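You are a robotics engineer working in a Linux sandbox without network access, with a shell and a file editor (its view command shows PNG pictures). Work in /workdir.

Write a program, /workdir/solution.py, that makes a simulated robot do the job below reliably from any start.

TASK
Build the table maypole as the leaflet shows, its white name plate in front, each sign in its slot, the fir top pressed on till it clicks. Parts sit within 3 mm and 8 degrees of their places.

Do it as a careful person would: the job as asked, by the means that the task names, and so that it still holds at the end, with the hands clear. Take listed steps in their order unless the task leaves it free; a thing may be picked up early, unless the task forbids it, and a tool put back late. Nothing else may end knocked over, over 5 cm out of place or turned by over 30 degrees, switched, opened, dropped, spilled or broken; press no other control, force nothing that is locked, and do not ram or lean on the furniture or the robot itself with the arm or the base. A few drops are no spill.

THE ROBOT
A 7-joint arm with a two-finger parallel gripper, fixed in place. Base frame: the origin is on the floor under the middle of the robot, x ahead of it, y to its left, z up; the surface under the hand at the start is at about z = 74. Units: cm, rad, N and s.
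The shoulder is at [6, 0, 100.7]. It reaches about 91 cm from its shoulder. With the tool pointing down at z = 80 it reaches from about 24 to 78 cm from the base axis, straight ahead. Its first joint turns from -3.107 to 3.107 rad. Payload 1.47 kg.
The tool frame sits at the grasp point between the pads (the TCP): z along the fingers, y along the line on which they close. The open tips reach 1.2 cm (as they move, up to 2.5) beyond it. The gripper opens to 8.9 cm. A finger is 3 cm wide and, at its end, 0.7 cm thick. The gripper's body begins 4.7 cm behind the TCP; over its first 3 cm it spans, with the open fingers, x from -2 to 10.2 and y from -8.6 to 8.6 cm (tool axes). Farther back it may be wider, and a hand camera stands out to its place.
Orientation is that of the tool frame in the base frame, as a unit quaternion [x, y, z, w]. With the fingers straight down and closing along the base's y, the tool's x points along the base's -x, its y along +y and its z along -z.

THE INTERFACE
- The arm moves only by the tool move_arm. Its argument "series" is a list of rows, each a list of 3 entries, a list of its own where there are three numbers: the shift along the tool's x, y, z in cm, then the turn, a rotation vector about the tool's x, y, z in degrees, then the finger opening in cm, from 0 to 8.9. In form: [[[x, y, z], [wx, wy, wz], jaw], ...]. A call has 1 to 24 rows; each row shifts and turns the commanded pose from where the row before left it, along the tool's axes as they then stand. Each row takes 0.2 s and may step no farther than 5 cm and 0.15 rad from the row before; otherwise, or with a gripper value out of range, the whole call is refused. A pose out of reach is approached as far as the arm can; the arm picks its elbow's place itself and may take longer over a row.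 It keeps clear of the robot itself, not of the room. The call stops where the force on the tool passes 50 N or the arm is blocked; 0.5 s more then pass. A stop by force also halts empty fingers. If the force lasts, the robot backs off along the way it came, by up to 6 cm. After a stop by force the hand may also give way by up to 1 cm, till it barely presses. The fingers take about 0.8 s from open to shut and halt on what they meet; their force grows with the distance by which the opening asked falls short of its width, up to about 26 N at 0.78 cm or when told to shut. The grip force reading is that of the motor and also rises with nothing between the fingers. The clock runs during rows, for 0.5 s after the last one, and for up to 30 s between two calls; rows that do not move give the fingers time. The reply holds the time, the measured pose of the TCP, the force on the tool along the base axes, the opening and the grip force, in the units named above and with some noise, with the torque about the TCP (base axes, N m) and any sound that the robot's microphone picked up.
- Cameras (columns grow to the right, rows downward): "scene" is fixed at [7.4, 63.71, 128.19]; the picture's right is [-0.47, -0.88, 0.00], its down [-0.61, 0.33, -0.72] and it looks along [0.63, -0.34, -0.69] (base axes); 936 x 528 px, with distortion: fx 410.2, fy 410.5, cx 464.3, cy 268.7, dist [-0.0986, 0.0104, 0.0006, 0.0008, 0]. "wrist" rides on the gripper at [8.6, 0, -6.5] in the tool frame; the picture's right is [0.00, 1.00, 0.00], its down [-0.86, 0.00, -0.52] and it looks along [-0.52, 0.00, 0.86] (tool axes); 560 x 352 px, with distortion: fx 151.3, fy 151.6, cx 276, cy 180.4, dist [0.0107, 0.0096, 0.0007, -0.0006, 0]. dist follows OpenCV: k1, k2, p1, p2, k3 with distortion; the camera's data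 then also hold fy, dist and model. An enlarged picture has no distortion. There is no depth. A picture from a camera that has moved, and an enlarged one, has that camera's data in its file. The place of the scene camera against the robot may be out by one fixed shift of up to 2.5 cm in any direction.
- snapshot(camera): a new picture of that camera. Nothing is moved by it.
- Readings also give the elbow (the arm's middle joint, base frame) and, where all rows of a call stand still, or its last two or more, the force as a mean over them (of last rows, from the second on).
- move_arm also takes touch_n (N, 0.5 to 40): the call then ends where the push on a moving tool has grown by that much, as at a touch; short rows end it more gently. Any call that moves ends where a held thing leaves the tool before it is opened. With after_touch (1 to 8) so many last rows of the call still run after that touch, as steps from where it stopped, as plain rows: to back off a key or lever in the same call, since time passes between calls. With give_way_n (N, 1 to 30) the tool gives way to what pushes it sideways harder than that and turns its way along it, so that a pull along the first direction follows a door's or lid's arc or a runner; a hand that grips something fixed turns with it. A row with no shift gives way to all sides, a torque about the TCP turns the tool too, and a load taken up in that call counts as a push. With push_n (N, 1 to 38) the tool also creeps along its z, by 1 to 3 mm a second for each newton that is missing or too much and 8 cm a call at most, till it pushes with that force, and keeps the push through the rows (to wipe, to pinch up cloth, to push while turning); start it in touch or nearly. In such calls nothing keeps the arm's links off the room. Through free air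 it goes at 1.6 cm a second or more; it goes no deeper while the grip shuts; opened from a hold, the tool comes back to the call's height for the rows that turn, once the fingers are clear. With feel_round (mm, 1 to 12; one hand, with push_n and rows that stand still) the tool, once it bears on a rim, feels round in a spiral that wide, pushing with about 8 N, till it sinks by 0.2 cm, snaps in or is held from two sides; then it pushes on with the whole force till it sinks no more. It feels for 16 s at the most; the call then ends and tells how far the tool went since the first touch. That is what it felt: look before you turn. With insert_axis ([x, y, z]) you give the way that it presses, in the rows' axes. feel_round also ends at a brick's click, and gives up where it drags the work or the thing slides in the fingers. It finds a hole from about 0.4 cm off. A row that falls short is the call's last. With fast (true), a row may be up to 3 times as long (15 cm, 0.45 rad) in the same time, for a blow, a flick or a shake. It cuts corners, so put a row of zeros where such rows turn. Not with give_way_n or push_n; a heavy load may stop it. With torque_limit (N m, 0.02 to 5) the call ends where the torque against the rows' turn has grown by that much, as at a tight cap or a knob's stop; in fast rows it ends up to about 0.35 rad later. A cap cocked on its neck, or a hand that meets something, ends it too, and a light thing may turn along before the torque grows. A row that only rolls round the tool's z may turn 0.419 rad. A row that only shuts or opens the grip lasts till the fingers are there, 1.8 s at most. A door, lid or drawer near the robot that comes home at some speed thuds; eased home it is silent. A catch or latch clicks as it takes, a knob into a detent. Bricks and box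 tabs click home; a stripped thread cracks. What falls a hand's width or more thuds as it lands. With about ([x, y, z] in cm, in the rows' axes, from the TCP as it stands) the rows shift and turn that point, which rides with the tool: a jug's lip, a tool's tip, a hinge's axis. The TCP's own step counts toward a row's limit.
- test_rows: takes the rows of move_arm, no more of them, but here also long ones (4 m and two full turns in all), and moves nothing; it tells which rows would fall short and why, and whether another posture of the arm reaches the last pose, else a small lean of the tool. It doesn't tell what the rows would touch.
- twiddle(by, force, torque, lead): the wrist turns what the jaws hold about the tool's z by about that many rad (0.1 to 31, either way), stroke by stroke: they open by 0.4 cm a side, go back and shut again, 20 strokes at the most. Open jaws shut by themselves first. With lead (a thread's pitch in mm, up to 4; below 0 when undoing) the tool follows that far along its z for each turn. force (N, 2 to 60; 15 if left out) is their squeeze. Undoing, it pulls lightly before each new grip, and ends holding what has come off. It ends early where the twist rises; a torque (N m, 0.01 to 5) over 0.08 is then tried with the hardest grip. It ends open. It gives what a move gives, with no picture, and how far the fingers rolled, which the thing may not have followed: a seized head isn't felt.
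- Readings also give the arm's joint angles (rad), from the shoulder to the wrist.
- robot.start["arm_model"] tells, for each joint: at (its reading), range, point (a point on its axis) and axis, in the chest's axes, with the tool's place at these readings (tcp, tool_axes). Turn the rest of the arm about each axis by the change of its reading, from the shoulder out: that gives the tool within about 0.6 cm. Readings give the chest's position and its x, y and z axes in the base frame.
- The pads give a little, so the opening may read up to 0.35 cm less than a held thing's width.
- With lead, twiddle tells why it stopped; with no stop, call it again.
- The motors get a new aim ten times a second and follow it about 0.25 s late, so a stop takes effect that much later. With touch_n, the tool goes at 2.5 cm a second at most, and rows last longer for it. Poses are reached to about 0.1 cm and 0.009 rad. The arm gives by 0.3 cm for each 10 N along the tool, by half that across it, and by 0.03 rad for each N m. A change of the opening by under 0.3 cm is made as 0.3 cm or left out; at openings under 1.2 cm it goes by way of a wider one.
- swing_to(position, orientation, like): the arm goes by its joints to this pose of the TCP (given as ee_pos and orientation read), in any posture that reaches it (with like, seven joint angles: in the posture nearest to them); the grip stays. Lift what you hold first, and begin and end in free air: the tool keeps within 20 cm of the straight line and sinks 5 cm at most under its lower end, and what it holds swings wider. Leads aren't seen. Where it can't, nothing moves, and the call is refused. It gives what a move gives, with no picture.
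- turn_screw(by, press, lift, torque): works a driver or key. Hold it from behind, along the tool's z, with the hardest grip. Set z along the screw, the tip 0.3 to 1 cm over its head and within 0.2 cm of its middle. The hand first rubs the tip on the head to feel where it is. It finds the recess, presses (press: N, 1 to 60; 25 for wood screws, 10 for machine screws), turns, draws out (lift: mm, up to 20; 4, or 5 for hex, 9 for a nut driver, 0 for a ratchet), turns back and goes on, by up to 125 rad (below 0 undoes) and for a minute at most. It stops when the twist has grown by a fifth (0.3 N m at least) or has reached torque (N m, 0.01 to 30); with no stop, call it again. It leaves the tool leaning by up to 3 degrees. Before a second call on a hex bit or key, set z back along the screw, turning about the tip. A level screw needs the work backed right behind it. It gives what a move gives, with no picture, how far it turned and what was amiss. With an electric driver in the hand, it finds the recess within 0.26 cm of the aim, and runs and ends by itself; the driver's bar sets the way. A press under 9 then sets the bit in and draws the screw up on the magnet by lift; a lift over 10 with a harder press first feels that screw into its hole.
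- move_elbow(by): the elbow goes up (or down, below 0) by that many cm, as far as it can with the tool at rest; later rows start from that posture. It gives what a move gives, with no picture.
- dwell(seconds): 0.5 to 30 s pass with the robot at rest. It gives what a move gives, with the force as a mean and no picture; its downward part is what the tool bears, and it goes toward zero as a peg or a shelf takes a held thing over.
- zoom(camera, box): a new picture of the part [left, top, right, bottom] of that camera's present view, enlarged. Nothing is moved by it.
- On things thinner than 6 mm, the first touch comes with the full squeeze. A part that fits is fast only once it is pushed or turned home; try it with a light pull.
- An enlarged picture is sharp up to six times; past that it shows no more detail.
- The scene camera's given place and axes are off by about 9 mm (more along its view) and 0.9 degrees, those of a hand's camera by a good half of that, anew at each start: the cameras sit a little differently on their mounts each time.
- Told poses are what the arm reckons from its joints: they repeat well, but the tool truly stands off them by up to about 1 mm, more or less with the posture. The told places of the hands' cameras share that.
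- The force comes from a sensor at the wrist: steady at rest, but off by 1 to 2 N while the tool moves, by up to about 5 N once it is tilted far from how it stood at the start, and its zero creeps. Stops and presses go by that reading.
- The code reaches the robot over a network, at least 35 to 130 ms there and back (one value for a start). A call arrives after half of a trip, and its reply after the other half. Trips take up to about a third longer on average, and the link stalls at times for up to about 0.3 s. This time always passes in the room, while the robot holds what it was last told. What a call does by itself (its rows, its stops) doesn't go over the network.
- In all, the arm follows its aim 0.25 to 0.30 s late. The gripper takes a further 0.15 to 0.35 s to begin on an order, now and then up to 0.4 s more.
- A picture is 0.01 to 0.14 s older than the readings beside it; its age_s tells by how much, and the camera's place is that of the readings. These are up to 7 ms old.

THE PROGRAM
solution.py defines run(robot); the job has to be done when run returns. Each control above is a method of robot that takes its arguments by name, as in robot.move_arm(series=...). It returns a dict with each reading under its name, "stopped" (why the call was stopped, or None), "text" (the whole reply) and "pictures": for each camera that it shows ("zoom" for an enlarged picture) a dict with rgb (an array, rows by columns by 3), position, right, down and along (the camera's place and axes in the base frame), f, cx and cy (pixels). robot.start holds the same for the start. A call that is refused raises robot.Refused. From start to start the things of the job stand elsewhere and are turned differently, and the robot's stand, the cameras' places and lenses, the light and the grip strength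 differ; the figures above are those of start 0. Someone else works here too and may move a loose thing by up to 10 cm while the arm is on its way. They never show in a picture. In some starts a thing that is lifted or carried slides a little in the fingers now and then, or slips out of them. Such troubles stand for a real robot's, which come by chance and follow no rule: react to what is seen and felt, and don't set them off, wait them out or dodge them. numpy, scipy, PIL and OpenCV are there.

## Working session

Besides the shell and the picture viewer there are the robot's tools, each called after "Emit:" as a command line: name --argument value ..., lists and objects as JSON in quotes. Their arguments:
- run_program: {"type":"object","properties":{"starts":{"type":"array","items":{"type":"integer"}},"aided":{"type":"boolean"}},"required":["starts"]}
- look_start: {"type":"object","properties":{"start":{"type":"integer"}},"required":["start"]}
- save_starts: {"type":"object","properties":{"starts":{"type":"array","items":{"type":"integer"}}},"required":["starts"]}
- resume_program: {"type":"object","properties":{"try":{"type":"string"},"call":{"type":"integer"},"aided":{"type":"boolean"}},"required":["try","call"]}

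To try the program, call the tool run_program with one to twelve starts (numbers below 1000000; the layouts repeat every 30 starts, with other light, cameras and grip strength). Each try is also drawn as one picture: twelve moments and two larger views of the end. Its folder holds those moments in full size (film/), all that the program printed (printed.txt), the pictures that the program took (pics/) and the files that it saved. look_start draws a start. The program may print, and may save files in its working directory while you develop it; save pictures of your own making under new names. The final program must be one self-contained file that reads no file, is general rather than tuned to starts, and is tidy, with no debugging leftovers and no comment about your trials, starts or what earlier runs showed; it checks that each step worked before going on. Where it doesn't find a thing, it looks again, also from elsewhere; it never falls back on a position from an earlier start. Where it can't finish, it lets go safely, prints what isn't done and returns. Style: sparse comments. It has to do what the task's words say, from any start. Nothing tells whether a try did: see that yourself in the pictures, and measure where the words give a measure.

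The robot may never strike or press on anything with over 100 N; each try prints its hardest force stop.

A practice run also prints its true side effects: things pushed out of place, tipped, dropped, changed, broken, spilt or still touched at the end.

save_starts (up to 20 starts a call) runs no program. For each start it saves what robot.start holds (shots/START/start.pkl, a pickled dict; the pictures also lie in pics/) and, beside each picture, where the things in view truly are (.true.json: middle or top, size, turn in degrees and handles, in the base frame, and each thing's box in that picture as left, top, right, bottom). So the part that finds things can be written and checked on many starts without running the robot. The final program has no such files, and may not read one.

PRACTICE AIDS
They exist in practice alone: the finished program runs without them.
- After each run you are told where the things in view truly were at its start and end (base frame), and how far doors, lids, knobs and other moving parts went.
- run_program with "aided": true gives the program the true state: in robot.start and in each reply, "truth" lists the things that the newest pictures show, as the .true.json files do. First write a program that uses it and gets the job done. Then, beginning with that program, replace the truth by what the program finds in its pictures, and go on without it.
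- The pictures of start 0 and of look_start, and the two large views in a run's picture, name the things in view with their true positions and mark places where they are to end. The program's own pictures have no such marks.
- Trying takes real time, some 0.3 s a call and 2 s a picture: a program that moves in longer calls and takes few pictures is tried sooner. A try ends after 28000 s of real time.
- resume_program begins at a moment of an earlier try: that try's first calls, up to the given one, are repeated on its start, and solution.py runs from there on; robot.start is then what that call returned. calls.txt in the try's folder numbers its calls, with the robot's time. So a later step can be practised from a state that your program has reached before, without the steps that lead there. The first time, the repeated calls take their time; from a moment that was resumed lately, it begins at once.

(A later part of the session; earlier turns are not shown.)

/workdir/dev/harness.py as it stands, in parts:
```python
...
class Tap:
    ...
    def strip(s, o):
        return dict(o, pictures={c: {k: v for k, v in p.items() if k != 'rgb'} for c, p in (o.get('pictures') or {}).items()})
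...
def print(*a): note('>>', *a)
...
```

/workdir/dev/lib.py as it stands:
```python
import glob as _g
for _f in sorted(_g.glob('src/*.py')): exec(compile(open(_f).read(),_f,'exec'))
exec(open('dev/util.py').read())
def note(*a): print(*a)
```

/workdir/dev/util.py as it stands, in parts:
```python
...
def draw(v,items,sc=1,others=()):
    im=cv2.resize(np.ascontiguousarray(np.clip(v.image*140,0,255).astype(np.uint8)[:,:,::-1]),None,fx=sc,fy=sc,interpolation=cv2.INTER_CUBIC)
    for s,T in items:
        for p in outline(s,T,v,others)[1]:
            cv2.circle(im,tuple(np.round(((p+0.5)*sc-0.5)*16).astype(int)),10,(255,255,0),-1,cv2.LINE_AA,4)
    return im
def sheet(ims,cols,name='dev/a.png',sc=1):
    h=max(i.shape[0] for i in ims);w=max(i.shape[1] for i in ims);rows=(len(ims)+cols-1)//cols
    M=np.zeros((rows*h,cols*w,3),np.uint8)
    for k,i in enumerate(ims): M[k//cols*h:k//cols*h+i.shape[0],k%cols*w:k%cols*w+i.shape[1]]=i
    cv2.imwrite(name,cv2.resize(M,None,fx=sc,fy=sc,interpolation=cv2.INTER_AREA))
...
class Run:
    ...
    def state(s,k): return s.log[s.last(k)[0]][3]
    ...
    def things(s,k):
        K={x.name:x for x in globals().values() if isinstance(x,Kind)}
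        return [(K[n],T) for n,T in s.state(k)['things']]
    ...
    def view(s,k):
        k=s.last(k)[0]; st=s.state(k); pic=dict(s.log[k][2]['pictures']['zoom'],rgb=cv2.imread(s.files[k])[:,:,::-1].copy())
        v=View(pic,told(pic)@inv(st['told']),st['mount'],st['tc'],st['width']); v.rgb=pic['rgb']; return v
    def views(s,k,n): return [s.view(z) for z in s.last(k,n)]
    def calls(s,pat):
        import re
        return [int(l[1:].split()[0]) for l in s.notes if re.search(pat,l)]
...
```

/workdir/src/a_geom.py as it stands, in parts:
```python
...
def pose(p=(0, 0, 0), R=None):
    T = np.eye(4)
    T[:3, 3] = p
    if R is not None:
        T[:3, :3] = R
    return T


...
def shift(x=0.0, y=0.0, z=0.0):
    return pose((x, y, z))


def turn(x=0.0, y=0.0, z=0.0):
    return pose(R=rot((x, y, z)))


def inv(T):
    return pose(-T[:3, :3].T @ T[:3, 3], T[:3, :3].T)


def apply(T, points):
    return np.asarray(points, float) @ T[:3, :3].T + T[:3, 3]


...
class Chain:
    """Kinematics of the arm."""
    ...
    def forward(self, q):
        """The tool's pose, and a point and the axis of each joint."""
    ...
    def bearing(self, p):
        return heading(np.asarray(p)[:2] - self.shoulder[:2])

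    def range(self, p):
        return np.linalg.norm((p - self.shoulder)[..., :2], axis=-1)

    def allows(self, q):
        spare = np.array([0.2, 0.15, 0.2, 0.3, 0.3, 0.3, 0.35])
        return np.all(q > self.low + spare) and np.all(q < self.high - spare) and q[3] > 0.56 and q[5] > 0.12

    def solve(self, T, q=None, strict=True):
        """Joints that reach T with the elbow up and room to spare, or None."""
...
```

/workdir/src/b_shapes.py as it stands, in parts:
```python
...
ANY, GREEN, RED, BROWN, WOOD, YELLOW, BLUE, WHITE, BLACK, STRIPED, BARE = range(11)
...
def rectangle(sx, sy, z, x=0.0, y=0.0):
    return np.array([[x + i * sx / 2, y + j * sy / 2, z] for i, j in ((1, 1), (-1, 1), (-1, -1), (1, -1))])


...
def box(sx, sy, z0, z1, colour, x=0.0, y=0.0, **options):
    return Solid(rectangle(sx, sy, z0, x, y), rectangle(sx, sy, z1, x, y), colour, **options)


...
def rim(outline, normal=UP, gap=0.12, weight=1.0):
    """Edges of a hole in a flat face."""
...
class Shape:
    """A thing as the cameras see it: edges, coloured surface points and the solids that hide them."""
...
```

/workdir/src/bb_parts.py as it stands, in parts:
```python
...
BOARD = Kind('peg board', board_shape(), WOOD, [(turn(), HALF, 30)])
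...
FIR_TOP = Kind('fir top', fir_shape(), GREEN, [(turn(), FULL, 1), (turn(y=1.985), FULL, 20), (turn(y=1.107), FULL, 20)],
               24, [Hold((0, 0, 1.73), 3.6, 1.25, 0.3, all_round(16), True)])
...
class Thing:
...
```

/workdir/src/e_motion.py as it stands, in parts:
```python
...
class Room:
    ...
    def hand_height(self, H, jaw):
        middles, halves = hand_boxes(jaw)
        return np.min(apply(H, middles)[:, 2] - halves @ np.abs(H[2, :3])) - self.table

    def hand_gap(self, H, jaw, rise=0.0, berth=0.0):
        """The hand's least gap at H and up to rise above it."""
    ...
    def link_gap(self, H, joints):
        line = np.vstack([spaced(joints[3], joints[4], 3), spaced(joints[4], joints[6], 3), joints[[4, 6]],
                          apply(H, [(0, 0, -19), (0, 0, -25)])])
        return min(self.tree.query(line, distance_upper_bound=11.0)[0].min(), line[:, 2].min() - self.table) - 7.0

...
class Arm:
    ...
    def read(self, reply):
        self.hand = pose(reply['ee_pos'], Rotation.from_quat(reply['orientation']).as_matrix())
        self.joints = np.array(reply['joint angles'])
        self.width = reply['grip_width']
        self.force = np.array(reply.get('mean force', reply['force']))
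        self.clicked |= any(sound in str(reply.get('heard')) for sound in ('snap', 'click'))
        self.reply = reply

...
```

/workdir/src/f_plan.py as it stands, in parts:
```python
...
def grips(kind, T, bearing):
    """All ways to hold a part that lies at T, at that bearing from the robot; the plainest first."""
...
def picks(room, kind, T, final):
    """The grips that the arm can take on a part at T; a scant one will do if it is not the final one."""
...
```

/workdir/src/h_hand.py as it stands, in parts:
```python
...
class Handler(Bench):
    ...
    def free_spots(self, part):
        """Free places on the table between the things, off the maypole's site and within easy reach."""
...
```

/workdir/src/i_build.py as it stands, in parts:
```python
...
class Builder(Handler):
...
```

```bash
cd /workdir && cat dev/util.py; python3 - <<'E'
exec(open('dev/lib.py').read())
R=Run('022_start1')
for k in range(1640,1727):
    n,kw,o,st=R.log[k]
    t=[(t['centre'],t['tilt']) for t in (o.get('truth') or []) if 'pole tip' in t['name']]
    if n!='zoom': print(k,n[:5],len(kw.get('series',[])),o.get('ee_pos'),o.get('force'),o.get('grip_width'),t)
E
```

```text
import pickle,glob,time,sys
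np.set_printoptions(precision=3,suppress=True,linewidth=160)
def told(pic): return pose(pic['position'],Rotation.from_matrix(np.array([pic['right'],pic['down'],pic['along']]).T).as_matrix())
def load(run,tags=None):
    L=pickle.load(open(f'runs/{run}/log.pkl','rb')); fs=sorted(f for f in glob.glob(f'runs/{run}/pics/*.png') if '/000_' not in f)
    assert len(fs)==len(L)
    for l,f in zip(L,fs): l['pic']['rgb']=cv2.imread(f)[:,:,::-1].copy(); l['file']=f
    W=[l for l in L if l['pic']['rgb'].shape[1]==560]
    Ms=[inv(pose(l['p'],l['R']))@told(l['pic']) for l in W]
    M=pose(np.mean([m[:3,3] for m in Ms],0),Rotation.from_matrix([m[:3,:3] for m in Ms]).mean().as_matrix())
    W=[l for l in W if l['cam']=='zoom']
    tc=np.median(np.vstack([l['pic']['rgb'][:200:4,::4].reshape(-1,3) for l in W if l['tag'] in('survey','short cross arm','little fir top','striped pole section') or 'arm pre' in l['tag'] or 'section pre' in l['tag']]),0)
    V=[]
    for l in W:
        if tags and not any(t in l['tag'] for t in tags): continue
        v=View(l['pic'],told(l['pic'])@inv(M),M,tc,l['w']); v.tag=l['tag']; v.rgb=l['pic']['rgb']; v.file=l['file']; V.append(v)
    TT={}
    for l in L:
        for t in l['truth'] or []: TT.setdefault((t['name'],round(t['centre'][0]/3),round(t['centre'][1]/3)),t)
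    return V,M,list(TT.values())
def draw(v,items,sc=1,others=()):
    im=cv2.resize(np.ascontiguousarray(np.clip(v.image*140,0,255).astype(np.uint8)[:,:,::-1]),None,fx=sc,fy=sc,interpolation=cv2.INTER_CUBIC)
    for s,T in items:
        for p in outline(s,T,v,others)[1]:
            cv2.circle(im,tuple(np.round(((p+0.5)*sc-0.5)*16).astype(int)),10,(255,255,0),-1,cv2.LINE_AA,4)
    return im
def sheet(ims,cols,name='dev/a.png',sc=1):
    h=max(i.shape[0] for i in ims);w=max(i.shape[1] for i in ims);rows=(len(ims)+cols-1)//cols
    M=np.zeros((rows*h,cols*w,3),np.uint8)
    for k,i in enumerate(ims): M[k//cols*h:k//cols*h+i.shape[0],k%cols*w:k%cols*w+i.shape[1]]=i
    cv2.imwrite(name,cv2.resize(M,None,fx=sc,fy=sc,interpolation=cv2.INTER_AREA))
def true_pose(t):
    return pose(t['centre'])@turn(z=np.radians(t['yaw']))@shift(z=-t['size'][2]/2)
class Run:
    def __init__(s,run):
        s.log=pickle.load(open(f'runs/{run}/log.pkl','rb'))
        s.zooms=[k for k,l in enumerate(s.log) if l[0]=='zoom']
        fs=sorted(glob.glob(f'runs/{run}/pics/*_zoom.png'),key=lambda f:int(f.split('/')[-1].split('_')[0]))
        s.files=dict(zip(s.zooms,fs)); s.notes=open(f'runs/{run}/notes.txt').read().splitlines()
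    def last(s,k,n=1): return [z for z in s.zooms if z<=k][-n:]
    def state(s,k): return s.log[s.last(k)[0]][3]
    def truth(s,k,name=''): return [t for t in s.log[s.last(k)[0]][2].get('truth') or [] if name in t['name']]
    def things(s,k):
        K={x.name:x for x in globals().values() if isinstance(x,Kind)}
        return [(K[n],T) for n,T in s.state(k)['things']]
    def known(s,k,*but): return [(K.shape,T) for i,(K,T) in enumerate(s.things(k)) if T is not None and i not in but and i!=s.state(k)['held']]
    def view(s,k):
        k=s.last(k)[0]; st=s.state(k); pic=dict(s.log[k][2]['pictures']['zoom'],rgb=cv2.imread(s.files[k])[:,:,::-1].copy())
        v=View(pic,told(pic)@inv(st['told']),st['mount'],st['tc'],st['width']); v.rgb=pic['rgb']; return v
    def views(s,k,n): return [s.view(z) for z in s.last(k,n)]
    def calls(s,pat):
        import re
        return [int(l[1:].split()[0]) for l in s.notes if re.search(pat,l)]
def delta(frame, A, B):
    D = inv(frame) @ B @ inv(A) @ frame
    return '(%.2f %.2f %.2f|%.1f %.1f %.1f)' % (*D[:3, 3], *np.degrees(rotvec(D[:3, :3])))
def crop(v,items,p,r,size=300,others=()):
    c=v.project(p); h=r*v.scale(p); sc=size/(2*h)
    im=draw(v,items,sc,others); M=np.float32([[1,0,size/2-(c[0]+.5)*sc],[0,1,size/2-(c[1]+.5)*sc]])
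    return cv2.warpAffine(im,M,(size,size))
1640 move_ 2 [42.66, 43.59, 97.37] [0.5, 1.3, -0.8] 4.35 [([34.0, 35.4, 96.0], 0)]
1642 move_ 6 [29.8, 46.51, 118.68] [0.5, 1.0, -0.9] 4.35 [([34.0, 35.4, 96.0], 0)]
1643 move_ 6 [19.79, 33.35, 101.16] [0.9, 1.5, -0.3] 4.35 [([34.0, 35.4, 96.0], 0)]
1644 move_ 3 [25.91, 26.74, 97.41] [1.0, 1.5, -0.5] 4.35 [([34.0, 35.4, 96.0], 0)]
1646 move_ 1 [25.92, 26.75, 101.36] [0.8, 1.5, -0.6] 4.35 [([34.0, 35.4, 96.0], 0)]
1647 move_ 2 [30.98, 25.58, 102.69] [0.4, 1.3, -0.4] 4.35 [([34.0, 35.4, 96.0], 0)]
1648 move_ 2 [36.23, 23.51, 99.81] [0.6, 1.0, -1.1] 4.35 [([34.0, 35.4, 96.0], 0)]
1649 swing 0 [36.02, 23.61, 99.57] [0.9, 0.9, -0.6] 4.35 [([34.0, 35.4, 96.0], 0)]
1651 move_ 4 [46.08, 33.66, 99.4] [0.6, 1.0, -0.8] 4.35 [([34.0, 35.4, 96.0], 0)]
1653 move_ 5 [55.63, 29.25, 83.6] [0.6, 1.0, -0.7] 4.35 [([34.0, 35.4, 96.0], 0)]
1655 move_ 2 [52.72, 22.56, 88.07] [0.3, 1.9, -1.3] 4.35 [([34.0, 35.4, 96.0], 0)]
1656 move_ 2 [48.53, 16.25, 84.11] [0.4, 1.4, -0.6] 4.35 [([34.0, 35.4, 96.0], 0)]
1658 move_ 1 [48.49, 16.3, 84.09] [0.5, 1.5, -0.4] 4.35 [([34.0, 35.4, 96.0], 0)]
1659 move_ 12 [48.1, 21.76, 93.19] [0.6, 1.2, -0.5] 4.35 [([34.0, 35.4, 96.0], 0)]
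1660 move_ 12 [46.96, 27.61, 84.27] [1.0, 1.2, -0.6] 4.35 [([34.0, 35.4, 96.0], 0)]
1662 move_ 7 [46.77, 27.71, 78.35] [0.7, 1.4, -0.8] 4.35 [([34.0, 35.4, 96.0], 0)]
1663 move_ 1 [46.78, 27.59, 78.35] [0.4, 1.4, -0.7] 4.35 [([34.0, 35.4, 96.0], 0)]
1664 move_ 1 [46.87, 27.63, 78.35] [0.8, 1.4, -0.6] 4.35 [([34.0, 35.4, 96.0], 0)]
1665 move_ 1 [46.9, 27.53, 78.32] [0.6, 1.3, -0.9] 4.35 [([34.0, 35.4, 96.0], 0)]
1666 move_ 1 [46.78, 27.6, 78.46] [0.5, 1.2, -0.9] 4.35 [([34.0, 35.4, 96.0], 0)]
1667 move_ 1 [46.86, 27.59, 78.33] [0.5, 1.2, -0.8] 4.35 [([34.0, 35.4, 96.0], 0)]
1669 move_ 1 [46.73, 27.69, 78.34] [0.7, 1.3, -1.0] 4.35 [([34.0, 35.4, 96.0], 0)]
1670 move_ 1 [46.86, 27.61, 78.35] [0.7, 1.4, -1.1] 4.35 [([34.0, 35.4, 96.0], 0)]
1671 move_ 1 [46.86, 27.61, 78.34] [0.6, 1.3, -1.0] 1.77 [([34.0, 35.4, 96.0], 0)]
1672 move_ 24 [46.87, 27.56, 89.93] [0.8, 1.3, -1.1] 1.77 [([34.0, 35.4, 96.0], 0)]
1673 move_ 1 [46.86, 27.56, 90.35] [0.4, 1.2, -1.1] 1.77 [([34.0, 35.4, 96.0], 0)]
1674 move_ 10 [45.0, 28.42, 98.58] [0.9, 1.1, -1.0] 1.77 [([34.0, 35.4, 96.0], 0)]
1675 move_ 1 [45.01, 28.41, 98.59] [0.8, 1.0, -0.8] 4.28 [([33.9, 35.4, 96.0], 0)]
1676 move_ 5 [45.01, 28.42, 98.59] [0.8, 0.8, -0.8] 4.28 [([33.9, 35.4, 96.0], 0)]
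1677 move_ 1 [45.01, 28.41, 98.59] [1.2, 1.0, -0.9] 0.0 [([33.9, 35.4, 96.0], 0)]
1678 move_ 4 [45.01, 28.42, 98.59] [0.8, 1.2, -0.8] 0.0 [([33.9, 35.4, 96.0], 0)]
1679 move_ 11 [40.11, 38.12, 101.9] [0.7, 1.4, -0.6] 0.0 [([33.9, 35.4, 96.0], 0)]
1682 move_ 5 [42.63, 27.61, 111.22] [0.5, 1.0, -0.9] 0.0 [([33.9, 35.4, 96.0], 0)]
1683 move_ 4 [31.38, 19.48, 101.26] [0.6, 1.3, -0.8] 0.0 [([33.9, 35.4, 96.0], 0)]
1686 move_ 5 [48.1, 20.95, 101.23] [1.3, 1.0, -0.5] 0.0 [([33.9, 35.4, 96.0], 0)]
1689 move_ 5 [40.77, 20.78, 84.44] [0.8, 1.3, -0.5] 0.0 [([33.9, 35.4, 96.0], 0)]
1691 move_ 6 [55.28, 33.25, 90.12] [0.8, 1.5, -1.0] 0.0 [([33.9, 35.4, 96.0], 0)]
1692 move_ 8 [52.14, 29.64, 86.1] [0.9, 1.8, -0.8] 0.0 [([33.9, 35.4, 96.0], 0)]
1694 move_ 1 [52.14, 29.67, 86.11] [0.8, 1.6, -0.8] 4.22 [([33.9, 35.4, 96.0], 0)]
1695 move_ 1 [52.14, 29.66, 86.11] [0.9, 1.7, -0.6] 4.22 [([33.9, 35.4, 96.0], 0)]
1697 move_ 6 [44.98, 23.76, 95.28] [0.5, 1.7, -1.2] 4.22 [([33.9, 35.4, 96.0], 0)]
1698 move_ 7 [37.49, 17.94, 85.07] [0.9, 1.2, -1.0] 4.22 [([33.9, 35.4, 96.0], 0)]
1700 move_ 1 [37.52, 17.96, 85.08] [1.1, 1.3, -0.9] 4.22 [([33.9, 35.4, 96.0], 0)]
1701 move_ 7 [45.22, 17.35, 88.63] [0.6, 1.2, -1.1] 4.22 [([33.9, 35.4, 96.0], 0)]
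1702 move_ 8 [41.56, 27.78, 88.49] [0.8, 0.7, -1.1] 4.22 [([33.9, 35.4, 96.0], 0)]
1703 move_ 1 [41.6, 27.78, 84.62] [0.7, 0.6, -1.3] 4.22 [([33.9, 35.4, 96.0], 0)]
1705 move_ 6 [41.65, 27.77, 78.47] [0.8, 0.8, -1.2] 4.22 [([33.9, 35.4, 96.0], 0)]
1706 move_ 1 [41.59, 27.64, 78.6] [0.9, 0.9, -1.4] 4.22 [([33.9, 35.4, 96.0], 0)]
1707 move_ 1 [41.67, 27.66, 78.48] [0.9, 1.0, -0.9] 4.22 [([33.9, 35.4, 96.0], 0)]
1709 move_ 1 [41.55, 27.74, 78.49] [0.9, 0.9, -1.3] 4.22 [([33.9, 35.4, 96.0], 0)]
1710 move_ 1 [41.67, 27.67, 78.6] [0.7, 1.0, -1.1] 4.22 [([33.9, 35.4, 96.0], 0)]
1711 move_ 1 [41.69, 27.67, 78.48] [0.5, 1.0, -1.2] 4.22 [([33.9, 35.4, 96.0], 0)]
1712 move_ 1 [41.69, 27.67, 78.48] [0.9, 1.1, -1.0] 1.67 [([33.9, 35.4, 96.0], 0)]
1713 move_ 24 [41.73, 27.63, 90.26] [0.9, 0.7, -1.6] 1.67 [([22.6, 45.9, 90.4], 53)]
1714 move_ 13 [41.69, 27.66, 96.56] [0.7, 1.2, -1.6] 1.67 [([22.5, 46.0, 90.2], 55)]
1716 move_ 6 [42.44, 16.21, 96.56] [0.7, 1.3, -1.0] 1.67 [([22.5, 46.0, 90.2], 55)]
1717 move_ 24 [47.75, 20.15, 101.19] [0.9, 1.2, -0.6] 1.67 [([22.5, 46.0, 90.2], 55)]
1718 move_ 6 [49.29, 22.29, 103.6] [0.9, 1.5, -0.5] 1.67 [([22.5, 46.0, 90.2], 55)]
1719 move_ 21 [35.64, 39.96, 110.03] [1.2, 1.6, -0.8] 1.67 [([22.5, 46.0, 90.2], 55)]
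1721 move_ 4 [29.37, 36.76, 110.02] [1.3, 2.1, -0.6] 1.67 [([22.5, 46.0, 90.2], 55)]
1723 move_ 11 [35.13, 32.72, 109.57] [1.0, 1.6, -0.8] 1.67 [([22.5, 46.0, 90.2], 55)]
1725 move_ 14 [36.27, 23.72, 103.06] [0.7, 1.0, -1.1] 1.67 [([22.5, 46.0, 90.2], 55)]
```

```bash
cd /workdir && python3 - <<'E'
exec(open('dev/lib.py').read())
import os
n=0;tot=0
for d in sorted(glob.glob('runs/*')):
    if not os.path.exists(d+'/notes.txt'): continue
    try: R=Run(d[5:])
    except Exception as e: continue
    tot+=1
    for k,l in enumerate(R.log):
        o=l[2]
        if 'left the tool' in (o.get('stopped') or ''):
            st=R.state(k); 
            prev=[x for x in R.notes if int(x[1:].split()[0])<=k and 'STEP' in x]
            name=prev[-1].split('STEP')[1].replace('OUT','').replace('MEND','').strip() if prev else '?'
            later=[t for j in range(k+1,min(k+14,len(R.log))) for t in (R.log[j][2].get('truth') or []) if name in t['name']]
            foot=next((t for j in range(len(R.log)) for t in (R.log[j][2].get('truth') or []) if 'foot' in t['name']),None)
            F=inv(pose(foot['centre'])@turn(z=np.radians(foot['yaw']))@shift(z=-2.1))
            print(d[5:],k,len(R.log),name,'hand',np.round(apply(F,o['ee_pos'])),'landed',[(np.round(apply(F,t['centre']),1).tolist(),t['tilt']) for t in later[-1:]], '|', [x for x in R.notes if '>>' in x][-1][:60])
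print(tot)
E
```

```text
014_start2 502 556 blue stein sign hand [-13.   3.   9.] landed [([-10.5, 2.3, 0.3], 90)] | [554 708s] >> Not put on: blue stein sign, green fir sign, p
014_start22 259 1171 blue stein sign hand [28. -9. 11.] landed [([28.4, -8.8, 3.0], 0)] | [1169 1400s] >> The maypole is built.
015_start2 378 466 short cross arm hand [-23.   3.   6.] landed [([-24.0, 5.2, 1.0], 90)] | [464 619s] >> Not put on: short cross arm, red bell sign, bl
015_start3 958 1022 fir top hand [ -2. -18.  21.] landed [([4.5, -14.4, -72.7], 113)] | [1020 1339s] >> Not put on: fir top
018_start10 345 409 pole section hand [-16. -11.  20.] landed [([0.1, -18.7, -72.9], 90)] | [407 517s] >> Not put on: pole section, short cross arm, red
018_start12 319 716 pole section hand [-22.  -3.  22.] landed [([0.0, 0.0, 6.6], 0)] | [714 932s] >> The maypole is built.
018_start3 366 729 short cross arm hand [-22.  -2.  19.] landed [([-27.4, -2.5, 1.0], 90)] | [727 1049s] >> Not put on: short cross arm, red bell sign, b
018_start9 652 827 large wreath hand [16.  8.  8.] landed [([15.6, 8.4, 1.4], 0)] | [825 1095s] >> The maypole is built.
019_start18 385 795 short cross arm hand [-13.  14.  12.] landed [([-15.9, 14.9, 0.6], 0)] | [792 1059s] >> The maypole is built.
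021_start24 335 684 green fir sign hand [29. -8. 15.] landed [([30.1, -10.5, 3.2], 67)] | [681 896s] >> Not in place: black flower sign, pole tip, lar
021_start24 580 684 black flower sign hand [24. -7. 11.] landed [([14.8, -7.6, 1.7], 90)] | [681 896s] >> Not in place: black flower sign, pole tip, lar
021_start26 784 950 small wreath hand [15. 12. 19.] landed [([17.1, 13.2, 1.4], 0)] | [948 1321s] >> The maypole is built.
022_start1 217 1867 yellow skep sign hand [-23.  -1.  26.] landed [([-7.0, 7.7, 0.3], 90)] | [1866 3144s] >> The hand is not clear: there is no place to 
45
```

```bash
cd /workdir && cat > dev/sim.py <<'E'
exec(open('dev/lib.py').read())
def report(*a): pass
class FakeArm: pass
def builder_at(R,k):
    st=R.state(k); b=Builder.__new__(Builder)
    b.arm=FakeArm(); b.arm.chain=Chain(R.log[0][2]); b.arm.width=st['width']; b.table=st['table']
    b.things=[]
    for K,T in R.things(k): t=Thing(K); t.pose=T; b.things.append(t)
    b.foot,b.leaflet,b.holder=b.things[:3]; b.board=next(t for t in b.things if t.kind is BOARD)
    b.built=[b.things[i] for i in st['built']]; b.held=b.hold=b.in_hand=None
    k0=next(z for z in R.zooms if all(T is not None for _,T in R.things(z)))
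    b.area=Delaunay(np.vstack([apply(T,K.shape.corners)[:,:2] for K,T in R.things(k0)]))
    return b
E
python3 - <<'E'
exec(open('dev/sim.py').read())
R=Run('022_start27'); b=builder_at(R,70)
fir=b.things[-1]; fir.pose=R.things(76)[-1][1]
print(fir.pose, b.arm.chain.range(fir.middle))
room=b.room(fir); T=fir.pose; ch=b.arm.chain
for g in grips(FIR_TOP,T,ch.bearing(T[:3,3])):
    H=T@g.tool; q=ch.solve(H,strict=False)
    if q is not None: print(round(g.cost,2),H[:3,2],H[:3,0],q,ch.allows(q),ch.solve(shift(z=6.5)@H,q,strict=False),room.hand_height(H,3.6),room.hand_gap(H,3.6),room.link_gap(H,ch.forward(q)[1]))
print(len(list(picks(room,FIR_TOP,T,False))), b.free_spots(fir)); print(ch.low,ch.high)
E
```

```text
[[-0.154 -0.924  0.35  75.754]
 [-0.372  0.382  0.846 29.993]
 [-0.916  0.    -0.402 76.357]
 [ 0.     0.     0.     1.   ]] 77.84738788684815
0 [array([20.491, 45.908, 73.967]), array([37.543, 23.341, 73.967]), array([41.76 , 30.428, 73.967]), array([55.852, 44.621, 73.967]), array([46.039, 20.544, 73.967])]
[-3.054 -2.025 -3.054 -0.052 -3.054 -1.658 -3.054] [3.054 2.059 3.054 3.159 3.054 3.107 3.054]
```

```bash
cd /workdir && python3 - <<'E'
exec(open('dev/sim.py').read())
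R=Run('022_start27'); b=builder_at(R,70)
fir=b.things[-1]; fir.pose=R.things(76)[-1][1]
room=b.room(fir); T=fir.pose; ch=b.arm.chain
print(ch.points,ch.axes,ch.at)
G=grips(FIR_TOP,T,ch.bearing(T[:3,3])); print(len(G))
for g in G:
    H=T@g.tool; q=ch.solve(H,strict=False)
    print(round(g.cost,2),H[:3,2],H[:3,0],q,np.linalg.norm(H[:3, 3] - 24.7 * H[:3, 2] - ch.shoulder).round(1))
E
```

```text
[[  6.      0.011 100.71 ]
 [  6.      0.011 100.71 ]
 [  6.11    0.731 130.   ]
 [  6.809   5.941 129.87 ]
 [ 11.442  40.712 131.47 ]
 [ 11.442  40.712 131.47 ]
 [ 12.45   48.242 121.77 ]] [[ 0.     0.     1.   ]
 [-0.989  0.15   0.   ]
 [ 0.004  0.025  1.   ]
 [-0.991  0.132  0.   ]
 [ 0.13   0.976 -0.176]
 [-0.991  0.132  0.   ]
 [ 0.    -0.    -1.   ]] [ 1.42   0.025  0.018  1.723 -0.001  1.394 -1.704]
20
2.9 [-0.335 -0.81  -0.482] [-0.184 -0.445  0.876] None 95.2
2.9 [-0.335 -0.81  -0.482] [ 0.184  0.445 -0.876] None 95.2
3.03 [-0.308 -0.745 -0.592] [-0.226 -0.547  0.806] None 93.4
3.03 [-0.308 -0.745 -0.592] [ 0.226  0.547 -0.806] None 93.4
3.16 [-0.276 -0.667 -0.692] [-0.264 -0.639  0.722] None 91.3
3.16 [-0.276 -0.667 -0.692] [ 0.264  0.639 -0.722] None 91.3
3.29 [-0.239 -0.578 -0.78 ] [-0.298 -0.721  0.625] None 89.1
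3.29 [-0.239 -0.578 -0.78 ] [ 0.298  0.721 -0.625] None 89.1
3.42 [-0.198 -0.479 -0.855] [-0.327 -0.79   0.518] None 86.8
3.42 [-0.198 -0.479 -0.855] [ 0.327  0.79  -0.518] None 86.8
3.56 [-0.154 -0.372 -0.916] [-0.35  -0.846  0.402] None 84.5
3.56 [-0.154 -0.372 -0.916] [ 0.35   0.846 -0.402] None 84.5
3.69 [-0.107 -0.258 -0.96 ] [-0.367 -0.887  0.279] None 82.1
3.69 [-0.107 -0.258 -0.96 ] [ 0.367  0.887 -0.279] None 82.1
3.82 [-0.058 -0.14  -0.988] [-0.378 -0.913  0.151] None 79.8
3.82 [-0.058 -0.14  -0.988] [ 0.378  0.913 -0.151] None 79.8
3.95 [-0.008 -0.02  -1.   ] [-0.382 -0.924  0.021] None 77.4
3.95 [-0.008 -0.02  -1.   ] [ 0.382  0.924 -0.021] None 77.4
4.3 [ 0.042  0.101 -0.994] [-0.38  -0.919 -0.11 ] None 75.2
4.3 [ 0.042  0.101 -0.994] [0.38  0.919 0.11 ] None 75.2
```

```bash
cd /workdir && python3 - <<'E'
exec(open('dev/sim.py').read())
R=Run('021_start25')
ks=R.calls('inspect black flower')[:1]+R.calls('take black flower')[:1]
ims=[]
for v in R.views(ks[0],2)+[R.view(ks[1])]:
    T=R.things(ks[0])[2][1]
    S=Shape([box(19.94, 9.94, 0, 1.6, WOOD)],[rim(rectangle(1.5,0.7,1.6,x,y)) for x in (-6.8,0,6.8) for y in (-3.2,3.2)],gap=0.3)
    ims.append(draw(v,[(S,T)],1.5))
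sheet(ims,2)
E
```

```text
(no output)
```

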